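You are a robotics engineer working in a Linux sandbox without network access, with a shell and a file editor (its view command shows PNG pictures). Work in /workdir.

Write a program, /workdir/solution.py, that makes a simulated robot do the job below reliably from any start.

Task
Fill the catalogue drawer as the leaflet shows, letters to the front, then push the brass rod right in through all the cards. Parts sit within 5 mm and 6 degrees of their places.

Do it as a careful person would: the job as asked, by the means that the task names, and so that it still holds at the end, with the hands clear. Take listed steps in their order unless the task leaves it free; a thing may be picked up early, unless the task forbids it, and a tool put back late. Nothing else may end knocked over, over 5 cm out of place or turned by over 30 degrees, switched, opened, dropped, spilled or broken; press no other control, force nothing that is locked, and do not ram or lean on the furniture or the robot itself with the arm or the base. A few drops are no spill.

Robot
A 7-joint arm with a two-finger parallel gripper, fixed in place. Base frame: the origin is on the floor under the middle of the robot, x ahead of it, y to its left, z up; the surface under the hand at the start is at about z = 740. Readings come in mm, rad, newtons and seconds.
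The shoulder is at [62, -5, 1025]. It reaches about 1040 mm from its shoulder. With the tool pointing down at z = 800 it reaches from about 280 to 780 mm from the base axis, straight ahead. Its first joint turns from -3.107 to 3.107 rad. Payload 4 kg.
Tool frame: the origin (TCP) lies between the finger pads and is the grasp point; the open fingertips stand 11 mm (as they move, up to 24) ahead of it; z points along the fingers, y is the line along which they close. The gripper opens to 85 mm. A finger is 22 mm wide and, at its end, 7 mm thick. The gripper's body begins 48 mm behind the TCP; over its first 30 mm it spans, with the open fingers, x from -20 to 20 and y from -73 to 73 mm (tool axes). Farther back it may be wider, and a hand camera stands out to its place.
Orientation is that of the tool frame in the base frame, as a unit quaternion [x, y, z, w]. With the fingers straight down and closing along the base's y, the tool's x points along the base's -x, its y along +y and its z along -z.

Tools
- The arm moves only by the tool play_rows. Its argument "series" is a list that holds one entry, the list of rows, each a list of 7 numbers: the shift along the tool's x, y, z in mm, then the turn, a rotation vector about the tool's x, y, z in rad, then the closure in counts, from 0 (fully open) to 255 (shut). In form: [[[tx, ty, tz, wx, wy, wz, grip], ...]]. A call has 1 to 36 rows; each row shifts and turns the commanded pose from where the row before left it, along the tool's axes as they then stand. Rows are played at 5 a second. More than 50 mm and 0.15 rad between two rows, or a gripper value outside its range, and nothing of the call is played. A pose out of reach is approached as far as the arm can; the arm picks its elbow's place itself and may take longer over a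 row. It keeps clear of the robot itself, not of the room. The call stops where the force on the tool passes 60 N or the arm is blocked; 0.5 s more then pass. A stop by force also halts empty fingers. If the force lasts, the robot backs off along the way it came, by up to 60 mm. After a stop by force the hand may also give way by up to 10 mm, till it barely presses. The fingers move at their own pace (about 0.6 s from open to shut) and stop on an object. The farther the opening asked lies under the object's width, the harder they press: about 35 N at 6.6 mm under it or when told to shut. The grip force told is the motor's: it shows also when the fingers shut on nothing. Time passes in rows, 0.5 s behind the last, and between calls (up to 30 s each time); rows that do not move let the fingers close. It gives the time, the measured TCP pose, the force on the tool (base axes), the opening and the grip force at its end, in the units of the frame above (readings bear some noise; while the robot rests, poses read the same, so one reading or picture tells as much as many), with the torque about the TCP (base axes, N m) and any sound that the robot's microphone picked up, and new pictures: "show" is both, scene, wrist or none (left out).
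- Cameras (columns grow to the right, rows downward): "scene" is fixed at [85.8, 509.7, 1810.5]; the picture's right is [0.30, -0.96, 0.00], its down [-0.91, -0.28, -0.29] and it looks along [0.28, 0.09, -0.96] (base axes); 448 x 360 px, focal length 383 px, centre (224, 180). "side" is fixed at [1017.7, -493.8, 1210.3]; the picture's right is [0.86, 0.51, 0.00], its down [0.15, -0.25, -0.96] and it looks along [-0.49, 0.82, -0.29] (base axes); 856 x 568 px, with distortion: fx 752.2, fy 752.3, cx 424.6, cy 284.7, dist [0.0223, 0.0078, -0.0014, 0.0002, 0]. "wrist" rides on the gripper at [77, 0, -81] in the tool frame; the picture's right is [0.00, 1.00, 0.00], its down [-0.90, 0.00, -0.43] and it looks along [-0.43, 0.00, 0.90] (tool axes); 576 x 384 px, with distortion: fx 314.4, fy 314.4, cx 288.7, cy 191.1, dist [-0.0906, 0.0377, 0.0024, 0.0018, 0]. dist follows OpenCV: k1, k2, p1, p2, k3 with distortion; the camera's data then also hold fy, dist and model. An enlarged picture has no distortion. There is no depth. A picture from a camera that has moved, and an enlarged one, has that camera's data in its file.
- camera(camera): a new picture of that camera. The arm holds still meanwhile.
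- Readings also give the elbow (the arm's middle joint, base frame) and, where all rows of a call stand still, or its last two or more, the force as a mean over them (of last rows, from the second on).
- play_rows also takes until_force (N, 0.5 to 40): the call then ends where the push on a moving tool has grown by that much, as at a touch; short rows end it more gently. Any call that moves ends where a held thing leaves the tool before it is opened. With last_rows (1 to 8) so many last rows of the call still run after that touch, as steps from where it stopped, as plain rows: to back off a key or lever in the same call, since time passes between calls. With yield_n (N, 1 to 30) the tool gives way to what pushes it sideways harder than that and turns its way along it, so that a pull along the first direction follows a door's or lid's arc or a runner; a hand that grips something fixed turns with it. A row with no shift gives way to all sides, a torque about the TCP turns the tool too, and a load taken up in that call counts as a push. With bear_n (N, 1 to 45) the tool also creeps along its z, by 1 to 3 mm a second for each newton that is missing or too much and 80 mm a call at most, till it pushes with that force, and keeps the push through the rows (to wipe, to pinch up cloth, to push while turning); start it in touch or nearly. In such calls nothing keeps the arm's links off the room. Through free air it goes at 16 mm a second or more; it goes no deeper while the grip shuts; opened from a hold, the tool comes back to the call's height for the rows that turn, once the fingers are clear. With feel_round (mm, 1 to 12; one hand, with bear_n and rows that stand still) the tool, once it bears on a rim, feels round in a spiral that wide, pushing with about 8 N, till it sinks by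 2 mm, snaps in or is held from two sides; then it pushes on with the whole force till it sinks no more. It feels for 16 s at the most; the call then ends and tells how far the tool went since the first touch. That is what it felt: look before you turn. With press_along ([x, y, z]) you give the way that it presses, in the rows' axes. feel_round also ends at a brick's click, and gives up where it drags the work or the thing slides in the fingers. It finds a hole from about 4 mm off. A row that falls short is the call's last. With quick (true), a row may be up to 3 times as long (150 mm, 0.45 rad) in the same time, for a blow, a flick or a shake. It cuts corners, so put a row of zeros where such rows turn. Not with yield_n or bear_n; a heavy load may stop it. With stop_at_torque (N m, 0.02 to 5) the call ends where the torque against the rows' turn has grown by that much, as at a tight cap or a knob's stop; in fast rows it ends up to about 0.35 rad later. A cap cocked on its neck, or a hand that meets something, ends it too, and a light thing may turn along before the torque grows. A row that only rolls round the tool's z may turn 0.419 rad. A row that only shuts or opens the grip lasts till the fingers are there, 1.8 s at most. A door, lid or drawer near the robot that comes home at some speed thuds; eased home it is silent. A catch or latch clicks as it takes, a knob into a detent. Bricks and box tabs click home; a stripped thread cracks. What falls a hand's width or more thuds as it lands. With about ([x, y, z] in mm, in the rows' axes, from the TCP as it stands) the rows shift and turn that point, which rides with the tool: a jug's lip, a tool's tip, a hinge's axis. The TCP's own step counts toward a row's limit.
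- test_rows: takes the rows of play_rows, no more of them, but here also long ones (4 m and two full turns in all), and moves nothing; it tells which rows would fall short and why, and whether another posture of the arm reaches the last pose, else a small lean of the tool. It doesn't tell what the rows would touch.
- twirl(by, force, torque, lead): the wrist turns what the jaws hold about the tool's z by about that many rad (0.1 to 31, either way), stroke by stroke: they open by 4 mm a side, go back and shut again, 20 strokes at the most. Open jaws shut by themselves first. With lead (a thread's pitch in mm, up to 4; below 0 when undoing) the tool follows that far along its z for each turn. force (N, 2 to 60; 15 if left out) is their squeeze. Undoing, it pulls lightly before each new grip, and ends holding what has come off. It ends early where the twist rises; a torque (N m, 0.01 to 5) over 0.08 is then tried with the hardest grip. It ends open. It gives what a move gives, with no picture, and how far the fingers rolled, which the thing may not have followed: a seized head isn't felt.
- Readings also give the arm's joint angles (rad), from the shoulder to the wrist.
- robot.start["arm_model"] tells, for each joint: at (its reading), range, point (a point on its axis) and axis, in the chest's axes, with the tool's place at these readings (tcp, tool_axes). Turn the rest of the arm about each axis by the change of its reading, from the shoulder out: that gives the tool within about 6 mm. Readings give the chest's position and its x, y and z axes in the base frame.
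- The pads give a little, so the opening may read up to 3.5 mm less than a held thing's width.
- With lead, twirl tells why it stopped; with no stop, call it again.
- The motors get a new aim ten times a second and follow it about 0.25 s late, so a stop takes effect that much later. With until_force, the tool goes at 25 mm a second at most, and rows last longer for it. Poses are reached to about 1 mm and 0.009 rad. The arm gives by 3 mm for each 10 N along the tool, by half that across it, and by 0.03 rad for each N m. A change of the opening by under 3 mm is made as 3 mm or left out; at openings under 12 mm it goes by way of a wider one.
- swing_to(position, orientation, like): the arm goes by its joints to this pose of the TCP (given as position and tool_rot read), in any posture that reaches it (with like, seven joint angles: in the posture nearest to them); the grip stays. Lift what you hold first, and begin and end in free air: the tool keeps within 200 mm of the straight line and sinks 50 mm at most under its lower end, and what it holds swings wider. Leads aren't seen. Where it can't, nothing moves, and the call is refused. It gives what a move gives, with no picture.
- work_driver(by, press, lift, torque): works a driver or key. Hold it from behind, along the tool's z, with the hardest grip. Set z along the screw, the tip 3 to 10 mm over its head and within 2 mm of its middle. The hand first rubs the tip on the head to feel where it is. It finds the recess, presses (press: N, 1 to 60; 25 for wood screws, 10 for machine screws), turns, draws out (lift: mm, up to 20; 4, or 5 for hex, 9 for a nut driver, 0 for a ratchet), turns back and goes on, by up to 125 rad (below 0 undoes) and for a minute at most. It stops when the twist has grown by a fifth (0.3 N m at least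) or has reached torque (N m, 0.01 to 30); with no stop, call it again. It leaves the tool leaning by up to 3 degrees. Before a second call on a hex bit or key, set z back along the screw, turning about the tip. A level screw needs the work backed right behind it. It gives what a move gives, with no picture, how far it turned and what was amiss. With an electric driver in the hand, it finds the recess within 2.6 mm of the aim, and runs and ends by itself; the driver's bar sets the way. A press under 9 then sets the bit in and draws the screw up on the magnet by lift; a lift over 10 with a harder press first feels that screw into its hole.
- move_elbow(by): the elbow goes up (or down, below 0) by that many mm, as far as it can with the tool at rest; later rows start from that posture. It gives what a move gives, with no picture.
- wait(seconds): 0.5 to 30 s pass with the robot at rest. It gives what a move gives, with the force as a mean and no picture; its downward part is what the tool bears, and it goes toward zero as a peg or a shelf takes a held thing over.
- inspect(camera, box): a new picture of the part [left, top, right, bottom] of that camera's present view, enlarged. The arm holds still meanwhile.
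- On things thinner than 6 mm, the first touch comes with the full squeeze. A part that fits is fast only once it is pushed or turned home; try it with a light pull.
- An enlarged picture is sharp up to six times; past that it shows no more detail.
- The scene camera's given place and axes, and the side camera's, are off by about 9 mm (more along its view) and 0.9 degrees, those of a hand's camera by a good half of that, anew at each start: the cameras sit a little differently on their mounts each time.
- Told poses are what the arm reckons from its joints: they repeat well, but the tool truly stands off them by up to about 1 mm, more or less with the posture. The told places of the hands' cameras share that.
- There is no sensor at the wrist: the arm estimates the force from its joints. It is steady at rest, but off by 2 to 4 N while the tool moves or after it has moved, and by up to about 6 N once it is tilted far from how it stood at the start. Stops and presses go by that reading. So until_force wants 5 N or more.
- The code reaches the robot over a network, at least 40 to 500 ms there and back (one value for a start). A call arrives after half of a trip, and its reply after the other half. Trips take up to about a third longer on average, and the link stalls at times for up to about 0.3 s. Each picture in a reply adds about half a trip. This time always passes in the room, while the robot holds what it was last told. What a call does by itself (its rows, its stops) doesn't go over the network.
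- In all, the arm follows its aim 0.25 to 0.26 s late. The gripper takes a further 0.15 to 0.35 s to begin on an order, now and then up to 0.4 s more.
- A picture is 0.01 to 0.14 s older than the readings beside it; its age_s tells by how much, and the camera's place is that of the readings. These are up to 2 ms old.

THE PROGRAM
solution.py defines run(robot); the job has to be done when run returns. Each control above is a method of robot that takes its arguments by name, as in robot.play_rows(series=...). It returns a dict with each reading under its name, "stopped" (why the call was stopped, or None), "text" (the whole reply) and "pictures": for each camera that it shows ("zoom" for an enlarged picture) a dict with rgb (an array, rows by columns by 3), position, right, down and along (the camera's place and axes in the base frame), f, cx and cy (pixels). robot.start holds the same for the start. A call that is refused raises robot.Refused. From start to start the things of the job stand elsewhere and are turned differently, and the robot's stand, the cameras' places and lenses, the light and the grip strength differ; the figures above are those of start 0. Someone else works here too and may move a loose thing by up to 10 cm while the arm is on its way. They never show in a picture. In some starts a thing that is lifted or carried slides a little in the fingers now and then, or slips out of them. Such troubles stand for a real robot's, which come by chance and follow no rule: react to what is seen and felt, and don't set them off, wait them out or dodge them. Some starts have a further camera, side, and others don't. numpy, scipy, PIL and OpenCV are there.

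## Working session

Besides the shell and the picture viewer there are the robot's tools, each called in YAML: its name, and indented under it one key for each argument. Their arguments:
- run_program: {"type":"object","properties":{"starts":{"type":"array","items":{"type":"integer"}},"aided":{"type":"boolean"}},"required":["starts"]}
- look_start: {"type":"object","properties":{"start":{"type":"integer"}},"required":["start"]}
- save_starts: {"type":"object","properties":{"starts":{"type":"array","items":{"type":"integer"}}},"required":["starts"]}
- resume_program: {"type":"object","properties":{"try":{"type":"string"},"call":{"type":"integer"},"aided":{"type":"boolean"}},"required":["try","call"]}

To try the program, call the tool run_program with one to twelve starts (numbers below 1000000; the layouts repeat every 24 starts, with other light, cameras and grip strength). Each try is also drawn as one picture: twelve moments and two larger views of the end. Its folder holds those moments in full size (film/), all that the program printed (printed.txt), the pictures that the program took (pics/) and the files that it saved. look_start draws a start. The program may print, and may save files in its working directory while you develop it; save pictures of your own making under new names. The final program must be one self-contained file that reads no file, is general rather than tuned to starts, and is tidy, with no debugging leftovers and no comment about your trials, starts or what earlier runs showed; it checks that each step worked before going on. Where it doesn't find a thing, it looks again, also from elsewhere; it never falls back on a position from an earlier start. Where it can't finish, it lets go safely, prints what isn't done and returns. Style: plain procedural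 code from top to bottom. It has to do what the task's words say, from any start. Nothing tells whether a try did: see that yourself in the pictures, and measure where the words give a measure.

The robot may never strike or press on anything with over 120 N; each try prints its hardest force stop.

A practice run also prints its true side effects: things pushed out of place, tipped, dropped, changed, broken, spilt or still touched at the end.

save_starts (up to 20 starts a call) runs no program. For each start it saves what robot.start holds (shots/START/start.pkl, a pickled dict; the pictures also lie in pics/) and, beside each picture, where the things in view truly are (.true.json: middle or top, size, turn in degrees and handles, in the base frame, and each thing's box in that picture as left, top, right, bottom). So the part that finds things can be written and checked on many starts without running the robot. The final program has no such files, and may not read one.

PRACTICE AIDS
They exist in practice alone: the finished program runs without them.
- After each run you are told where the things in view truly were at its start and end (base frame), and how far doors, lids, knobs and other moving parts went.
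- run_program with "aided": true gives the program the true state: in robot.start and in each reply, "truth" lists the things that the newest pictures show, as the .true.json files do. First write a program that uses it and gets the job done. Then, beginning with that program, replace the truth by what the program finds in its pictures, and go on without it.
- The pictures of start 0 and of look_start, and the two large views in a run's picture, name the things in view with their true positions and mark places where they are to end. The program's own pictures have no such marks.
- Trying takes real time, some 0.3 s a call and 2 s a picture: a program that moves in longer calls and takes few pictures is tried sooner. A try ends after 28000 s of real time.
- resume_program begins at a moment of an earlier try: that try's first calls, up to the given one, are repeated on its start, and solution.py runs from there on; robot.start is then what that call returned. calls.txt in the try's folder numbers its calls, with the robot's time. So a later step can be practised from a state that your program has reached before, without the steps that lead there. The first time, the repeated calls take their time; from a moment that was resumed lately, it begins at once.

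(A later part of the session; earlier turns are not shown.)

```bash
cd /workdir; wc -l src/*; ls runs | tail -20
```

```text
  140 src/10_head.py
  146 src/20_move.py
   88 src/25_shapes.py
  175 src/30_fit.py
  338 src/35_search.py
  131 src/40_table.py
  251 src/50_plan.py
  232 src/60_look.py
  411 src/70_job.py
 1912 total
028_start78
028_start79
028_start80
028_start81
029_start77
030_start77
031_start77
032_start78
033_start82
033_start83
033_start84
033_start85
033_start86
033_start87
033_start88
033_start89
033_start90
033_start91
033_start92
033_start93
```

```bash
cd /workdir; cat src/10_head.py src/20_move.py
```

```text
"""Fill the card catalogue drawer as its leaflet shows and push the brass rod home.

Lengths are in mm and angles in degrees. A pose is a pair (R, p) in the base frame.
A thing's own frame has its origin in the middle of its underside, x along its
width, y towards its back and z up.
"""
from itertools import permutations

import cv2
import numpy as np
from scipy.spatial.transform import Rotation
from scipy.stats import theilslopes

TABLE = 740.0
BOARD, RAILS = TABLE + 12.0, TABLE + 32.0
CLEAR, SWING_CLEAR = TABLE + 140.0, TABLE + 175.0
SHOULDER = np.array([62.0, 0.0, 1025.0])
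UPPER_ARM, FOREARM, WRIST_BACK = 420.8, 314.4, 309.5
ACROSS, BACK, UP = np.eye(3)
FINGERS_DOWN = np.diag([-1.0, 1.0, -1.0])
CAMERA_AT = np.array([77.0, 0.0, -81.0])
CAMERA_ALONG = np.array([-0.4305, 0.0, 0.9025])
CAMERA_FOOT = np.array([60.0, 0.0, -68.0])
CAMERA_LEAN = 25.5
SHUT = -10.0
CELL = 2.5
CHART_CELL, CHART_HALF = 4.0, 280

# Sets of views that cover the table: the bearing and distance of the spot looked at, the heading and the slant.
SURVEYS = ([(12, 480, -15, 25), (-32, 480, -15, 25), (-33, 570, 180, -20), (-4, 570, 180, -20), (25, 570, 180, -20)],
           [(side, 600, 120, 8) for side in (25, -4, -33)], [(side, 720, 180, -25) for side in (-33, -4, 25)])

# A tint is (log red over green, log brightness, log blue over green).
PAPER, WOOD = (0.12, 0.0, -0.2), (0.34, 0.0, -0.52)

# The packs in the leaflet's order, from front to back: the place of the tab across the pack, and the tint.
PACKS = {"red": (-42.5, (1.0, -1.06, -0.36)), "yellow": (0.0, (0.27, -0.1, -1.22)),
         "green": (42.5, (-0.32, -0.42, -0.62)), "blue": (-42.5, (-0.24, -0.64, 0.3)),
         "pink": (0.0, (0.45, -0.26, 0.03)), "grey": (42.5, (0.11, -0.47, -0.08))}
PACK_THICK, PACK_HIGH = 22.0, 75.0
FOLLOWER_THICK, FOLLOWER_HIGH = 30.0, 70.0
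HALF_WIDE = 62.5

# The rod: half its length, where along it the knob and the knob's neck end, and its slope when it lies flat.
ROD_HALF, ROD_KNOB, ROD_NECK, ROD_SAG = 108.5, -86.5, -78.5, 1.7
ROD_HOME = ROD_HALF - ROD_NECK

# The drawer: outer and inner faces along y, and the heights of floor, rim and front.
FRONT_OUT, FRONT_IN, BACK_IN, BACK_OUT = -94.5, -80.5, 84.5, 94.5
FLOOR, RIM, FRONT_HIGH, HOLE_HIGH = 8.0, 50.0, 98.0, 19.0

arm = {}
things = {}
held = {}
stowed = []
table = {"tried": [], "missed": []}
mount = np.zeros(6)


class Trouble(Exception):
    """A step did not work and cannot be made good."""


# ---------------------------------------------------------------- geometry

def turn(axis, degrees):
    axis = np.eye(3)["xyz".index(axis)] if isinstance(axis, str) else axis / np.linalg.norm(axis)
    return Rotation.from_rotvec(axis * np.radians(degrees)).as_matrix()


def chain(a, b):
    return a[0] @ b[0], a[0] @ b[1] + a[1]


def inverse(a):
    return a[0].T, -a[0].T @ a[1]


def at(pose, points):
    return np.asarray(points, float) @ pose[0].T + pose[1]


def local(pose, points):
    return (np.asarray(points, float) - pose[1]) @ pose[0]


def raised(pose, by):
    return pose[0], pose[1] + by * UP


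def shifted(pose, x=0.0, y=0.0, z=0.0):
    """The pose, moved along its own axes."""
    return pose[0], at(pose, [x, y, z])


def bearing(v):
    return np.degrees(np.arctan2(v[1], v[0]))


def azimuth(p):
    return bearing(p - SHOULDER)


def radius(p):
    return np.hypot(*(p[:2] - SHOULDER[:2]))


def nearest_angle(angle, to=0.0):
    return to + (angle - to + 180) % 360 - 180


def angle_between(Ra, Rb):
    return np.degrees(Rotation.from_matrix(Ra.T @ Rb).magnitude())


def same_place(a, b):
    return np.linalg.norm(a[1] - b[1]) < 15 and angle_between(a[0], b[0]) < 10


def hand_axes(heading, pitch=0.0):
    """Fingers down and the camera looking along the heading; pitch tips the fingers that way."""
    return turn("z", heading) @ turn("y", -pitch) @ FINGERS_DOWN


def lean_and_heading(R):
    axis = np.cross(-UP, R[:, 2])
    size = np.linalg.norm(axis)
    lean = axis / max(size, 1e-9) * np.arctan2(size, -R[2, 2])
    return lean, bearing((Rotation.from_rotvec(-lean).as_matrix() @ R @ FINGERS_DOWN)[:, 0])


def stretch(pose):
    """The distance of the wrist from the shoulder."""
    return np.linalg.norm(at(pose, [0, 0, -WRIST_BACK]) - SHOULDER)


def tip_ahead(width):
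    """How far the fingertips stand ahead of the TCP at this opening."""
    return np.interp(width, [0, 22, 45, 65, 85], [24.4, 24.2, 22, 18, 11])


# ---------------------------------------------------------------- moving

def note(reply):
    """Keep the readings, and follow the commanded pose, which the arm meets only to about 1 mm."""
    pose = Rotation.from_quat(reply["tool_rot"]).as_matrix(), np.array(reply["position"], float)
    aim = arm.get("aim", pose)
    lost = reply["stopped"] or np.linalg.norm(aim[1] - pose[1]) > 4 or angle_between(aim[0], pose[0]) > 1.5
    share = 1.0 if lost else 0.25
    towards = Rotation.from_matrix(pose[0] @ aim[0].T).as_rotvec()
    arm["aim"] = Rotation.from_rotvec(share * towards).as_matrix() @ aim[0], aim[1] + share * (pose[1] - aim[1])
    arm.update(pose=pose, width=reply["width"], force=np.array(reply["wrist_force"]),
               joints=np.degrees(reply["joint angles"]), stopped=reply["stopped"])
    return reply


def path(poses, step, swing, about):
    """Close poses from the present aim through the given ones.

    The point "about", in the tool's frame, goes in straight lines.
    """
    lean, heading = lean_and_heading(arm["aim"][0])
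    p = at(arm["aim"], about)
    out = []
    for pose in poses:
        goal, (goal_lean, goal_heading) = at(pose, about), lean_and_heading(pose[0])
        goal_heading = nearest_angle(goal_heading, heading)
        sweep = np.degrees(np.linalg.norm(goal_lean - lean)) + abs(goal_heading - heading)
        length = np.linalg.norm(goal - p) + np.radians(sweep) * np.linalg.norm(about)
        count = int(np.ceil(max(length / step, sweep / swing) - 0.001))
        for t in np.arange(1, count + 1) / count:
            R = Rotation.from_rotvec(lean + t * (goal_lean - lean)).as_matrix()
            R = R @ hand_axes(heading + t * (goal_heading - heading))
            out.append((R, p + t * (goal - p) - R @ about))
        lean, heading, p = goal_lean, goal_heading, goal
    return out


def move(robot, *poses, width=None, step=40.0, swing=8.0, touch=None, about=(0, 0, 0)):
    """Move through the poses, at most step mm and swing degrees a row. True if it got there."""
    if width is not None:
        arm["grip"] = float(np.clip(255 * (1 - width / 85.3), 0, 255))
    points = path(poses, step, swing, about) or [arm["aim"]]
    extra = {"until_force": touch} if touch else {}
    for first in range(0, len(points), 36):
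        rows, last = [], arm["aim"]
        for point in points[first:first + 36]:
            R, shift = chain(inverse(last), point)
            rows.append([float(v) for v in (*shift, *Rotation.from_matrix(R).as_rotvec(), arm["grip"])])
            last = point
        reply = robot.play_rows(series=[rows], **extra)
        arm["aim"] = last
        note(reply)
        if arm["stopped"] or np.linalg.norm(arm["pose"][1] - last[1]) > 6:
            log('   move short', arm['stopped'], rel(last, arm['pose']), r1(arm['force']), r1(reply['joint angles'], 2))  #dbg
            return False
    return True


def jaws(robot, width):
    """Set the opening with the arm at rest; returns the opening read."""
    arm["grip"] = float(np.clip(255 * (1 - width / 85.3), 0, 255))
    note(robot.play_rows(series=[[[0.0] * 6 + [arm["grip"]]] * 2]))
    return arm["width"]


def holding():
    return bool(held) and arm["width"] > 1.2


def dropped():
    return bool(held) and not holding()


def within_reach(pose):
    """The pose, drawn in towards the robot or pushed out as far as the arm's length asks."""
    R, p = pose
    outward = turn("z", azimuth(p))[:, 0]
    for _ in range(80):
        if stretch((R, p)) < 275:
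            p = p + 3 * outward + 2 * UP
        elif spare_reach((R, p)) < 2:
            p = p - 4 * outward
    return R, p


def overhead(pose, height=CLEAR):
    """The pose, raised until the hand and what it holds are above everything on the table."""
    points = np.vstack([finger_points(22), body_points(22), *(extent(name, held[name]) for name in held)])
    return within_reach(raised(pose, max(0.0, height - at(pose, points)[:, 2].min())))


def posture(pose):
    """The joint angles for this pose of the hand, with the elbow on top."""
    wrist = at(pose, [0, 0, -WRIST_BACK]) - SHOULDER
    far, side = np.linalg.norm(wrist), bearing(wrist)
    lift, drop = (np.degrees(np.arccos(np.clip((far ** 2 + near ** 2 - other ** 2) / (2 * far * near), -1, 1)))
                  for near, other in ((UPPER_ARM, FOREARM), (FOREARM, UPPER_ARM)))
    slope = np.degrees(np.arccos(wrist[2] / far)) + drop
    x, y, z = (turn("z", side) @ turn("y", slope)).T @ pose[0][:, 2]
    twist = bearing([x, y]) if x > -0.2 * abs(y) else bearing([-x, -y])
    bend = bearing([z, turn("z", twist)[:, 0] @ [x, y, 0]])
    rest = (turn("z", side) @ turn("y", slope) @ turn("z", twist) @ turn("y", bend)).T @ pose[0]
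    return np.array([side, slope - lift - drop, 0, lift + drop, -twist, bend, nearest_angle(180 - bearing(rest[:, 0]))])


def in_the_open(pose):
    """The pose, brought round and drawn in to where the hand has room on all sides."""
    about = turn("z", 0.7 * (table["bearing"] - posture(pose)[0]))
    drawn = min(1.0, 520 / radius(pose[1]))
    return overhead((about @ pose[0], SHOULDER + about @ (pose[1] - SHOULDER) * [drawn, drawn, 1]), SWING_CLEAR)


def swing_over(robot, pose, width):
    """Rise, and go by the joints to a pose high over the given one, or near it. This keeps the arm from winding up.

    A swing that twists the arm strays from the straight line, so it is made in the open.
    """
    ends = overhead(arm["aim"], SWING_CLEAR), overhead(pose, SWING_CLEAR)
    twisted = np.abs(posture(ends[1]) - arm["joints"])[[2, 4]].max() > 50
    for start, end in [ends, map(in_the_open, ends)][int(twisted):]:
        if not move(robot, ends[0], start, width=width) and arm["stopped"]:
            return
        try:
            reply = robot.swing_to(position=end[1].tolist(), orientation=Rotation.from_matrix(end[0]).as_quat().tolist(),
                                   like=np.radians(np.clip(posture(end), -174, 174)).tolist())
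        except robot.Refused as refusal:
            log('  swing not possible', twisted, refusal, r1(arm['joints'], 0), r1(posture(end), 0))  #dbg
            continue
        arm["aim"] = end
        note(reply)
        return


def travel(robot, goal, width=None):
    """Go up, across and down to the goal. True if it got there."""
    if width is not None and not same_place(arm["aim"], overhead(arm["aim"])):
        move(robot, overhead(arm["aim"]))
    change = np.abs(posture(overhead(goal)) - arm["joints"])
    gentle = held and change[6] < 150 and goal[0][:, 2] @ arm["aim"][0][:, 2] > 0.8
    for by_joints in (change.max() > 50 and not gentle, True):
        if by_joints and not dropped():
            swing_over(robot, goal, width)
        if not dropped() and move(robot, overhead(arm["aim"]), overhead(goal), goal, width=width):
            return True
    return False
```

```bash
cd /workdir; cat src/25_shapes.py src/30_fit.py src/40_table.py
```

```text
# ---------------------------------------------------------------- shapes
# A shape has boxes (its solid parts), edges, rounds (start, end and the radius at each)
# and patches (points on a face, the face's outward normal, its tint and how loosely that holds).

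def lattice(*values):
    """Every combination of the values, one to a row."""
    return np.array(np.meshgrid(*values), float).reshape(len(values), -1).T


def box_edges(box):
    low, high = np.array(box[0::2], float), np.array(box[1::2], float)
    edges = []
    for axis in range(3):
        for corner in np.ndindex(2, 2, 2):
            if corner[axis] == 0:
                start = np.where(corner, high, low)
                edges.append((start, np.where(np.arange(3) == axis, high, start)))
    return edges


def drawer_shape():
    front = (-75.5, 75.5, FRONT_OUT, FRONT_IN, 0, FRONT_HIGH)
    boxes = [front, (-71.5, -63.5, FRONT_IN, BACK_OUT, 0, RIM), (63.5, 71.5, FRONT_IN, BACK_OUT, 0, RIM),
             (-71.5, 71.5, BACK_IN, BACK_OUT, 0, RIM), (-71.5, 71.5, FRONT_IN, BACK_OUT, 0, FLOOR)]
    edges = [edge for edge in box_edges(front) if edge[1][2] > 0]
    for x, y, z in ((71.5, BACK_OUT, RIM), (63.5, BACK_IN, RIM), (63.5, BACK_IN, FLOOR)):
        edges += [((-x, FRONT_IN, z), (-x, y, z)), ((x, FRONT_IN, z), (x, y, z)), ((-x, y, z), (x, y, z))]
    edges += [((x, BACK_OUT, 0), (x, BACK_OUT, RIM)) for x in (-71.5, 71.5)]
    edges.append(((-63.5, FRONT_IN, FLOOR), (63.5, FRONT_IN, FLOOR)))
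    patches = [(lattice([x], [-50, 0, 50], [RIM]), UP, WOOD, 1) for x in (-67.5, 67.5)]
    patches.append((lattice([-50, 0, 50], [-87.5], [FRONT_HIGH]), UP, WOOD, 1))
    return {"boxes": boxes, "edges": edges, "rounds": [], "patches": patches}


def pack_shape(tab, tint):
    body = (-HALF_WIDE, HALF_WIDE, -11, 11, 0, PACK_HIGH)
    edges = box_edges(body)
    for start, end in edges:
        if start[1] == end[1] == -11 and start[2] == PACK_HIGH:
            start[1] = end[1] = -9.8
    for x in (-41, -27, 27, 41):
        edges += [((x, -9.8, z), (x, 11, z)) for z in (0, PACK_HIGH)] + [((x, 11, 0), (x, 11, PACK_HIGH))]
    guide = np.add(tint, [0, -0.4, 0])
    patches = [(lattice([tab - 14, tab + 14], [y], [81, 86]), way * BACK, guide, 2) for y, way in ((-11, -1), (-9.8, 1))]
    for x, colour in ((-52, PAPER), (-34, tint), (0, PAPER), (34, tint), (52, PAPER)):
        patches += [(lattice([x - 2, x + 2], [-2, 2, 6], [PACK_HIGH]), UP, colour, 1),
                    (lattice([x - 2, x + 2], [-2, 2, 6], [0]), -UP, colour, 1),
                    (lattice([x], [11], [40, 50, 60]), BACK, colour, 1),
                    (lattice([x], [-11], [40, 50, 60]), -BACK, guide, 1)]
    return {"boxes": [body, (tab - 20, tab + 20, -11, -9.8, PACK_HIGH - 1, 91)], "edges": edges, "rounds": [],
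            "patches": patches}


def follower_shape():
    body = (-HALF_WIDE, HALF_WIDE, -15, 15, 0, FOLLOWER_HIGH)
    knob = [((0, 0, FOLLOWER_HIGH), (0, 0, 86), 7, 7), ((0, 0, 87), (0, 0, 99), 11, 11)]
    patches = [(lattice([x - 10, x + 10], [-6, 6], [FOLLOWER_HIGH]), UP, WOOD, 1) for x in (-40, 40)]
    for way in (-1, 1):
        patches += [(lattice([x - 10, x + 10], [15 * way], [25, 50]), way * BACK, WOOD, 1.2) for x in (-40, 40)]
        patches += [(lattice([-1, 1], [15 * way], [10, 12]), way * BACK, np.add(WOOD, [0.2, -1.1, -0.3]), 2.5),
                    (lattice([-2, 2], [11 * way], [91, 95]), way * BACK, WOOD, 1.2)]
    return {"boxes": [body, (-5, 5, -5, 5, FOLLOWER_HIGH, 86), (-7.5, 7.5, -7.5, 7.5, 86, 100)],
            "edges": box_edges(body), "rounds": knob, "patches": patches}


def rod_shape():
    """The rod's origin is on its axis, half way along; its tip lies towards y."""
    parts = ((-ROD_HALF, ROD_KNOB, 8, 8), (ROD_KNOB, ROD_NECK, 7.6, 5.7), (ROD_NECK, ROD_HALF - 6, 2.5, 2.5),
             (ROD_HALF - 6, ROD_HALF, 2.5, 0.5))
    return {"boxes": [(-5.5, 5.5, -ROD_HALF, ROD_KNOB, -5.5, 5.5), (-1.7, 1.7, ROD_KNOB, ROD_HALF - 5, -1.7, 1.7)],
            "edges": [((-3, y, z), (3, y, z)) for y, z in ((-ROD_HALF, 7.5), (ROD_NECK, 5.3))],
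            "rounds": [((0, a, 0), (0, b, 0), first, last) for a, b, first, last in parts], "patches": []}


def hand_boxes(width):
    """Boxes in the tool's frame that enclose the fingers and their links."""
    inner, tip = width / 2, tip_ahead(width)
    boxes = []
    for low, high, half, z0, z1 in ((inner - 1, inner + 14, 12.5, tip - 38, tip + 1.5),
                                    (min(inner, 8) - 2, inner + 31, 19, -60, tip - 36)):
        boxes += [(-half, half, low, high, z0, z1), (-half, half, -high, -low, z0, z1)]
    return boxes


SHAPES = {"drawer": drawer_shape(), "follower": follower_shape(), "rod": rod_shape()}
SHAPES.update({name: pack_shape(tab, tint) for name, (tab, tint) in PACKS.items()})


# ---------------------------------------------------------------- fitting shapes to pictures

def snap(robot, zoom=1.0, centre=None):
    """An undistorted picture from the hand camera, enlarged round a point if one is given."""
    wide, high = arm["frame"]
    half = np.array([wide, high]) / zoom / 2
    middle = np.array([wide, high]) / 2
    if centre is not None:
        x, y, z = local(arm["pose"], centre) - CAMERA_AT
        depth = np.array([x, y, z]) @ CAMERA_ALONG
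        middle = middle + arm["focal"] / depth * np.array([y, CAMERA_ALONG[0] * z - CAMERA_ALONG[2] * x])
    middle = np.clip(middle, half, [wide, high] - half)
    reply = robot.inspect(camera="wrist", box=[float(v) for v in (*(middle - half), *(middle + half))])
    return prepare(reply["pictures"]["zoom"], arm["pose"], arm["width"])


def prepare(shot, tool, width):
    u, _, v = np.linalg.svd(np.column_stack([shot["right"], shot["down"], shot["along"]]))
    return {"told": (u @ v, np.array(shot["position"], float)), "f": shot["f"], "tool": tool, "width": width,
            "carried": {name: chain(tool, pose) for name, pose in held.items()},
            "centre": np.array([shot["cx"], shot["cy"]]) - 0.5,
            "image": cv2.GaussianBlur(shot["rgb"].astype(np.float32), (0, 0), 0.7)}


def eye(picture):
    """The camera's pose, corrected for the way it sits on its mount."""
    return chain(picture["told"], (Rotation.from_rotvec(mount[3:]).as_matrix(), mount[:3]))


def project(picture, points):
    seen = local(eye(picture), points)
    return picture["centre"] + picture["f"] * seen[..., :2] / np.maximum(seen[..., 2:], 1.0)


def behind(origin, points, pose, boxes):
    """Which points are hidden from the origin by the boxes."""
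    origin, rays = local(pose, origin), (points - origin) @ pose[0]
    rays[np.abs(rays) < 1e-9] = 1e-9
    hidden = np.zeros(len(points), bool)
    for box in boxes:
        a, b = (np.array(box[0::2]) + 0.15 - origin) / rays, (np.array(box[1::2]) - 0.15 - origin) / rays
        enter, leave = np.minimum(a, b).max(1), np.maximum(a, b).min(1)
        hidden |= (enter < leave) & (enter < 1) & (leave > 0)
    return hidden


def visible(picture, points, scene, margin=6):
    origin, pixels = eye(picture)[1], project(picture, points)
    shown = (pixels > margin).all(1) & (pixels < np.array(picture["image"].shape[1::-1]) - margin).all(1)
    shown &= ~behind(origin, points, picture["tool"], hand_boxes(picture["width"]))
    for name, pose in {**picture["carried"], **scene}.items():
        shown &= ~behind(origin, points, pose, SHAPES[name]["boxes"])
    return shown


def outline(name, pose, origin, spacing=5.0, least=3):
    """Points along a thing's edges as seen from the origin, their directions and the numbers of their edges."""
    edges = list(SHAPES[name]["edges"])
    for start, end, first, last in SHAPES[name]["rounds"]:
        side = np.cross(np.subtract(end, start), local(pose, origin) - start + 1e-3)
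        side /= np.linalg.norm(side)
        edges += [(start + sign * first * side, end + sign * last * side) for sign in (1, -1)]
    start, end = np.array(edges, float).transpose(1, 0, 2)
    lengths = np.linalg.norm(end - start, axis=1)
    counts = np.maximum(least, (lengths / spacing).astype(int))
    numbers = np.repeat(np.arange(len(edges)), counts)
    shares = np.concatenate([(np.arange(count) + 0.8) / (count + 0.6) for count in counts])
    spans = (end - start)[numbers]
    return at(pose, start[numbers] + shares[:, None] * spans), spans / lengths[numbers, None] @ pose[0].T, numbers


def colours_at(picture, pixels):
    pixels = pixels.astype(np.float32)
    return cv2.remap(picture["image"], pixels[..., 0], pixels[..., 1], cv2.INTER_LINEAR,
                     borderMode=cv2.BORDER_REPLICATE)


def match_edges(picture, name, scene, reach):
    """For each visible edge point: how far across the picture's edge lies (pixels) and how clear it is."""
    origin = eye(picture)[1]
    points, ways, _ = outline(name, scene[name], origin, *((12.0, 8) if name in picture["carried"] else ()))
    shown = visible(picture, points, scene)
    points, ways = points[shown], ways[shown]
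    if len(points) < 4:
        return None
    pixels = project(picture, points)
    along = project(picture, points + ways) - pixels
    along /= np.linalg.norm(along, axis=1, keepdims=True) + 1e-9
    across = along[:, ::-1] * [-1, 1]
    scale = picture["f"] / np.linalg.norm(points - origin, axis=1)
    span = np.clip(reach * np.median(scale), 2.0, 40.0)
    steps = np.arange(-np.ceil(span) - 1.5, np.ceil(span) + 1.6, 0.5)
    line = pixels[:, None] + steps[None, :, None] * across[:, None]
    profile = np.mean([colours_at(picture, line + k * along[:, None]) for k in (-3, -1.5, 0, 1.5, 3)], axis=0)
    slope = np.linalg.norm(profile[:, 2:] - profile[:, :-2], axis=2)
    clear = slope / (np.linalg.norm(profile[:, 1:-1], axis=2) + 45)
    steps = steps[1:-1]
    peak = (slope[:, 1:-1] >= slope[:, :-2]) & (slope[:, 1:-1] >= slope[:, 2:])
    merit = np.sqrt(clear[:, 1:-1]) * peak * np.exp(-0.5 * (steps[1:-1] / span) ** 2)
    rows, best = np.arange(len(points)), merit.argmax(1) + 1
    before, top, after = slope[rows, best - 1], slope[rows, best], slope[rows, best + 1]
    offset = steps[best] + 0.5 * np.clip(0.5 * (before - after) / np.minimum(before - 2 * top + after, -1e-6), -1, 1)
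    weight = np.clip((clear[rows, best] - 0.012) / 0.05, 0, 1) * (merit.max(1) > 0)
    return {"points": points, "across": across, "offset": offset, "weight": weight, "scale": scale}


RESTING = np.array([20, 20, 1e-3, 1e-6, 1e-6, 0.2])
LEVEL = np.array([20, 20, 8, 1e-6, 1e-6, 0.2])
LOOSE = np.array([10, 10, 10, 0.15, 0.15, 0.15])
PINCHED = np.array([0.6, 0.8, 3, 0.005, 0.05, 0.005])
HELD_FAST = np.array([0.6, 0.8, 0.5, 0.005, 0.003, 0.005])
BY_KNOB = np.array([2.5, 0.8, 3, 0.03, 0.06, 0.05])
MOUNT_PLAY = np.array([5, 5, 9, 0.009, 0.009, 0.009])


def fit(pictures, scene, play, reaches=(4, 3, 2, 1.5, 1, 1), calibrate=False):
    """Move the things named in play, as far as their play allows, until their edges meet the pictures'.

    The poses in scene are updated. Returns for each thing the share of its visible
    edges that is met, and the number of points that meet.
    """
    names = list(play)
    size = 6 * len(names) + 6
    spread = np.concatenate([play[name] for name in names] + [MOUNT_PLAY if calibrate else MOUNT_PLAY * 1e-6])
    moved = np.concatenate([np.zeros(size - 6), mount * calibrate])
    pads, met = shifted(pictures[0]["tool"], z=8), {}
    for reach in reaches:
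        frames = {name: pads if name in pictures[0]["carried"] else (np.eye(3), scene[name][1]) for name in names}
        blocks, met = [], {name: [0.0, 1e-9] for name in names}
        for picture in pictures:
            R, origin = eye(picture)
            for index, name in enumerate(names):
                found = match_edges(picture, name, scene, reach)
                if found is None:
                    continue
                seen, across = (found["points"] - origin) @ R, found["across"]
                pull = np.column_stack([across, -(across * seen[:, :2]).sum(1) / seen[:, 2]])
                pull *= picture["f"] / seen[:, 2:]
                outside = pull @ R.T
                slopes = np.zeros((len(seen), size))
                axes, pivot = frames[name]
                slopes[:, 6 * index:6 * index + 3] = outside @ axes
                slopes[:, 6 * index + 3:6 * index + 6] = np.cross(found["points"] - pivot, outside) @ axes
                slopes[:, -6:] = -np.column_stack([pull, np.cross(seen, pull)])
                blur = np.maximum(0.4, 0.3 * reach * found["scale"])
                blocks.append((slopes, found["offset"], found["weight"], blur))
                close = np.abs(found["offset"]) < np.maximum(1.0, 0.8 * reach * found["scale"])
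                met[name][0] += (found["weight"] * close).sum()
                met[name][1] += len(seen)
        if not blocks:
            break
        slopes, offset, weight, blur = (np.concatenate(part) for part in zip(*blocks))
        slopes, change = slopes * spread, np.zeros(size)
        for widen in (3, 2, 1, 1):
            trust = weight / (1 + ((offset - slopes @ change) / (widen * blur)) ** 2) / (3 * blur) ** 2
            change = np.linalg.solve(slopes.T @ (slopes * trust[:, None]) + np.eye(size),
                                     slopes.T @ (trust * offset) - moved / spread)
        change *= spread
        moved += change
        for index, name in enumerate(names):
            shift, twist = change[6 * index:6 * index + 6].reshape(2, 3)
            step = chain(frames[name], (Rotation.from_rotvec(twist).as_matrix(), shift))
            scene[name] = chain(step, chain(inverse(frames[name]), scene[name]))
        if calibrate:
            mount[:] += change[-6:]
    return {name: (round(float(count / total), 2), int(count)) for name, (count, total) in met.items()}


def viewpoint(target, heading, slant, distance):
    """The hand's pose for a look at the target; slant is the view's angle from straight down, along the heading."""
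    R = hand_axes(heading, slant - CAMERA_LEAN)
    return R, target - R @ (CAMERA_AT + distance * CAMERA_ALONG)



# ---------------------------------------------------------------- the table top

def cell_of(points):
    """Row and column of the chart's cell under each point."""
    cells = np.clip(np.round((points[..., :2] - SHOULDER[:2]) / CHART_CELL).astype(int) + CHART_HALF, 0, 2 * CHART_HALF)
    return cells[..., 1], cells[..., 0]


def paint(chart, points, value):
    """Fill the outline of the points, as seen from above."""
    cv2.fillConvexPoly(chart, cv2.convexHull(np.int32(np.column_stack(cell_of(points)[::-1]))), float(value))


def corners(box, pose):
    return at(pose, lattice(box[0:2], box[2:4], box[4:6]))


def extent(name, pose):
    return np.vstack([corners(box, pose) for box in SHAPES[name]["boxes"]])


def distance_from(mask):
    return cv2.distanceTransform((~mask).astype(np.uint8), cv2.DIST_L2, 5) * CHART_CELL


def shrunk(mask, size):
    """The mask without those parts that are too narrow for a disc of this radius."""
    return distance_from(distance_from(~mask) > size) <= size


def inside_outline(mask):
    filled = np.zeros(mask.shape, np.uint8)
    return cv2.fillConvexPoly(filled, cv2.convexHull(cv2.findNonZero(mask.astype(np.uint8))), 1) > 0


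def largest_part(mask):
    _, labels, sizes, _ = cv2.connectedComponentsWithStats(mask.astype(np.uint8), connectivity=4)
    return labels == 1 + np.argmax(np.r_[sizes[1:, cv2.CC_STAT_AREA], 0])


def chart_table(pictures):
    """Chart the bare green top, the low things on it, the leaflet and the limits of the room."""
    steps = CHART_CELL * np.arange(-CHART_HALF, CHART_HALF + 1)
    cells = lattice(SHOULDER[0] + steps, SHOULDER[1] + steps, [TABLE])
    shape = (len(steps), len(steps))
    warmth = np.full(shape, np.inf)
    for picture in pictures:
        tint = tints(colours_at(picture, project(picture, cells).reshape(*shape, 2)))
        shown = visible(picture, cells, things).reshape(shape)
        warmth[shown] = np.minimum(warmth, tint @ [1, 0, 0.35] + (tint[..., 1] > 5.48))[shown]
    seen = np.isfinite(warmth)
    round_drawer = warmth[cell_of(at(things["drawer"], lattice([-95, -88, 88, 95], range(-90, 90, 10), [0])))]
    green = warmth < np.percentile(np.minimum(round_drawer, 9), 35) + 0.075
    under, boards = np.zeros(shape, np.uint8), np.zeros(shape, np.uint8)
    for name, pose in things.items():
        points = extent(name, pose)
        if points[:, 2].min() < TABLE + 3:
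            paint(under, points, 1)
        elif name in PACKS:
            paint(boards, corners((-170, 170, -48, 48, 0, 0), pose), 1)
    green = shrunk(green, 5)
    beside = (distance_from(under > 0) < 10) | (~seen & (distance_from(under > 0) < 40) & (boards == 0))
    free = largest_part(~shrunk(~(green | beside), 11))
    top = inside_outline(free & green)
    leaflet = largest_part(seen & ~free & (boards == 0) & (distance_from(~top) > 20))
    leaflet = inside_outline(leaflet | (seen & ~free & (distance_from(leaflet) < 20)))
    far = np.hypot(*np.meshgrid(steps, steps))
    front = cells[(top & (far < far[top].min() + 12)).ravel()].mean(0) - SHOULDER
    room = np.zeros(shape, np.uint8)
    edge = cells[(distance_from(top) < 25).ravel()]
    paint(room, np.vstack([edge, edge - front]), 1)
    room = (room > 0) | (far < 450)
    relief = np.where(free, TABLE, RAILS) + np.minimum(2.5 * distance_from(~leaflet), 260)
    table.update(top=distance_from(top) < 40, free=free, clutter=shrunk(top & ~free, 11),
                 relief=np.where(room, relief, 3000).astype(np.float32))


def on_table(place):
    return "top" not in table or table["top"][cell_of(place)]


def relief_with(scene):
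    """The height of the table and of the things on it, each a little enlarged."""
    relief = table["relief"].copy()
    parts = [corners(box, pose) for name, pose in scene.items() for box in SHAPES[name]["boxes"]]
    for points in sorted(parts, key=lambda points: points[:, 2].max()):
        paint(relief, points, points[:, 2].max())
    return cv2.dilate(np.maximum(relief, table["relief"]), None)


def reliefs_with(scene):
    """The relief for the hand's body, and that for its fingers, which may feel their way between a board's rails."""
    relief = relief_with(scene)
    return relief, np.where(relief == RAILS, BOARD, relief)


def finger_points(width):
    inner, tip = width / 2, tip_ahead(width)
    points = np.vstack([lattice([-11, 0, 11], [inner, inner + 7], [tip]),
                        lattice([-11, 0, 11], [inner, inner + 12.5], [tip - 7, tip - 21, tip - 35])])
    return np.vstack([points, points * [1, -1, 1]])


def body_points(width):
    """Points on the rest of the hand: links, camera, the box opposite it and the wrist."""
    inner, round_ = width / 2, np.radians(np.arange(0, 360, 45))
    return np.vstack([lattice([-19, 19], np.linspace(-inner - 27, inner + 27, 7), [tip_ahead(width) - 44]),
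                      lattice([-20, 20], [-min(inner + 45, 73), min(inner + 45, 73)], [-58]),
                      lattice([-20, 20], [-28, -9, 9, 28], [-48]),
                      lattice([60, 72, 84, 96], [-28, -9, 9, 28], [-68]), lattice([-58], [-28, -9, 9, 28], [-72, -110]),
                      *(np.column_stack([50 * np.cos(round_), 50 * np.sin(round_), [z] * 8]) for z in (-110, -310))])


def spare_height(poses, points, relief):
    """For one or many poses of the hand: how far the lowest of its points stays above the relief."""
    points = points @ np.swapaxes(poses[0], -1, -2) + poses[1][..., None, :]
    return (points[..., 2] - relief[cell_of(points)]).min(-1)


def spare_reach(poses):
    """For one or many poses of the hand: how far, in mm, the arm stays from its limits."""
    fingers = poses[0][..., 2]
    wrist = poses[1] - WRIST_BACK * fingers - SHOULDER
    far = np.linalg.norm(wrist, axis=-1)
    drop = np.arccos(np.clip((far ** 2 + FOREARM ** 2 - UPPER_ARM ** 2) / (2 * far * FOREARM), -1, 1))
    slope, side = np.arcsin(wrist[..., 2] / far) - drop, np.arctan2(wrist[..., 1], wrist[..., 0])
    forearm = np.stack([np.cos(slope) * np.cos(side), np.cos(slope) * np.sin(side), np.sin(slope)], -1)
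    bend = np.degrees(np.arccos(np.clip((forearm * fingers).sum(-1), -1, 1)))
    return np.minimum(np.minimum(722 - far, far - 255), 4 * (117 - bend))
```

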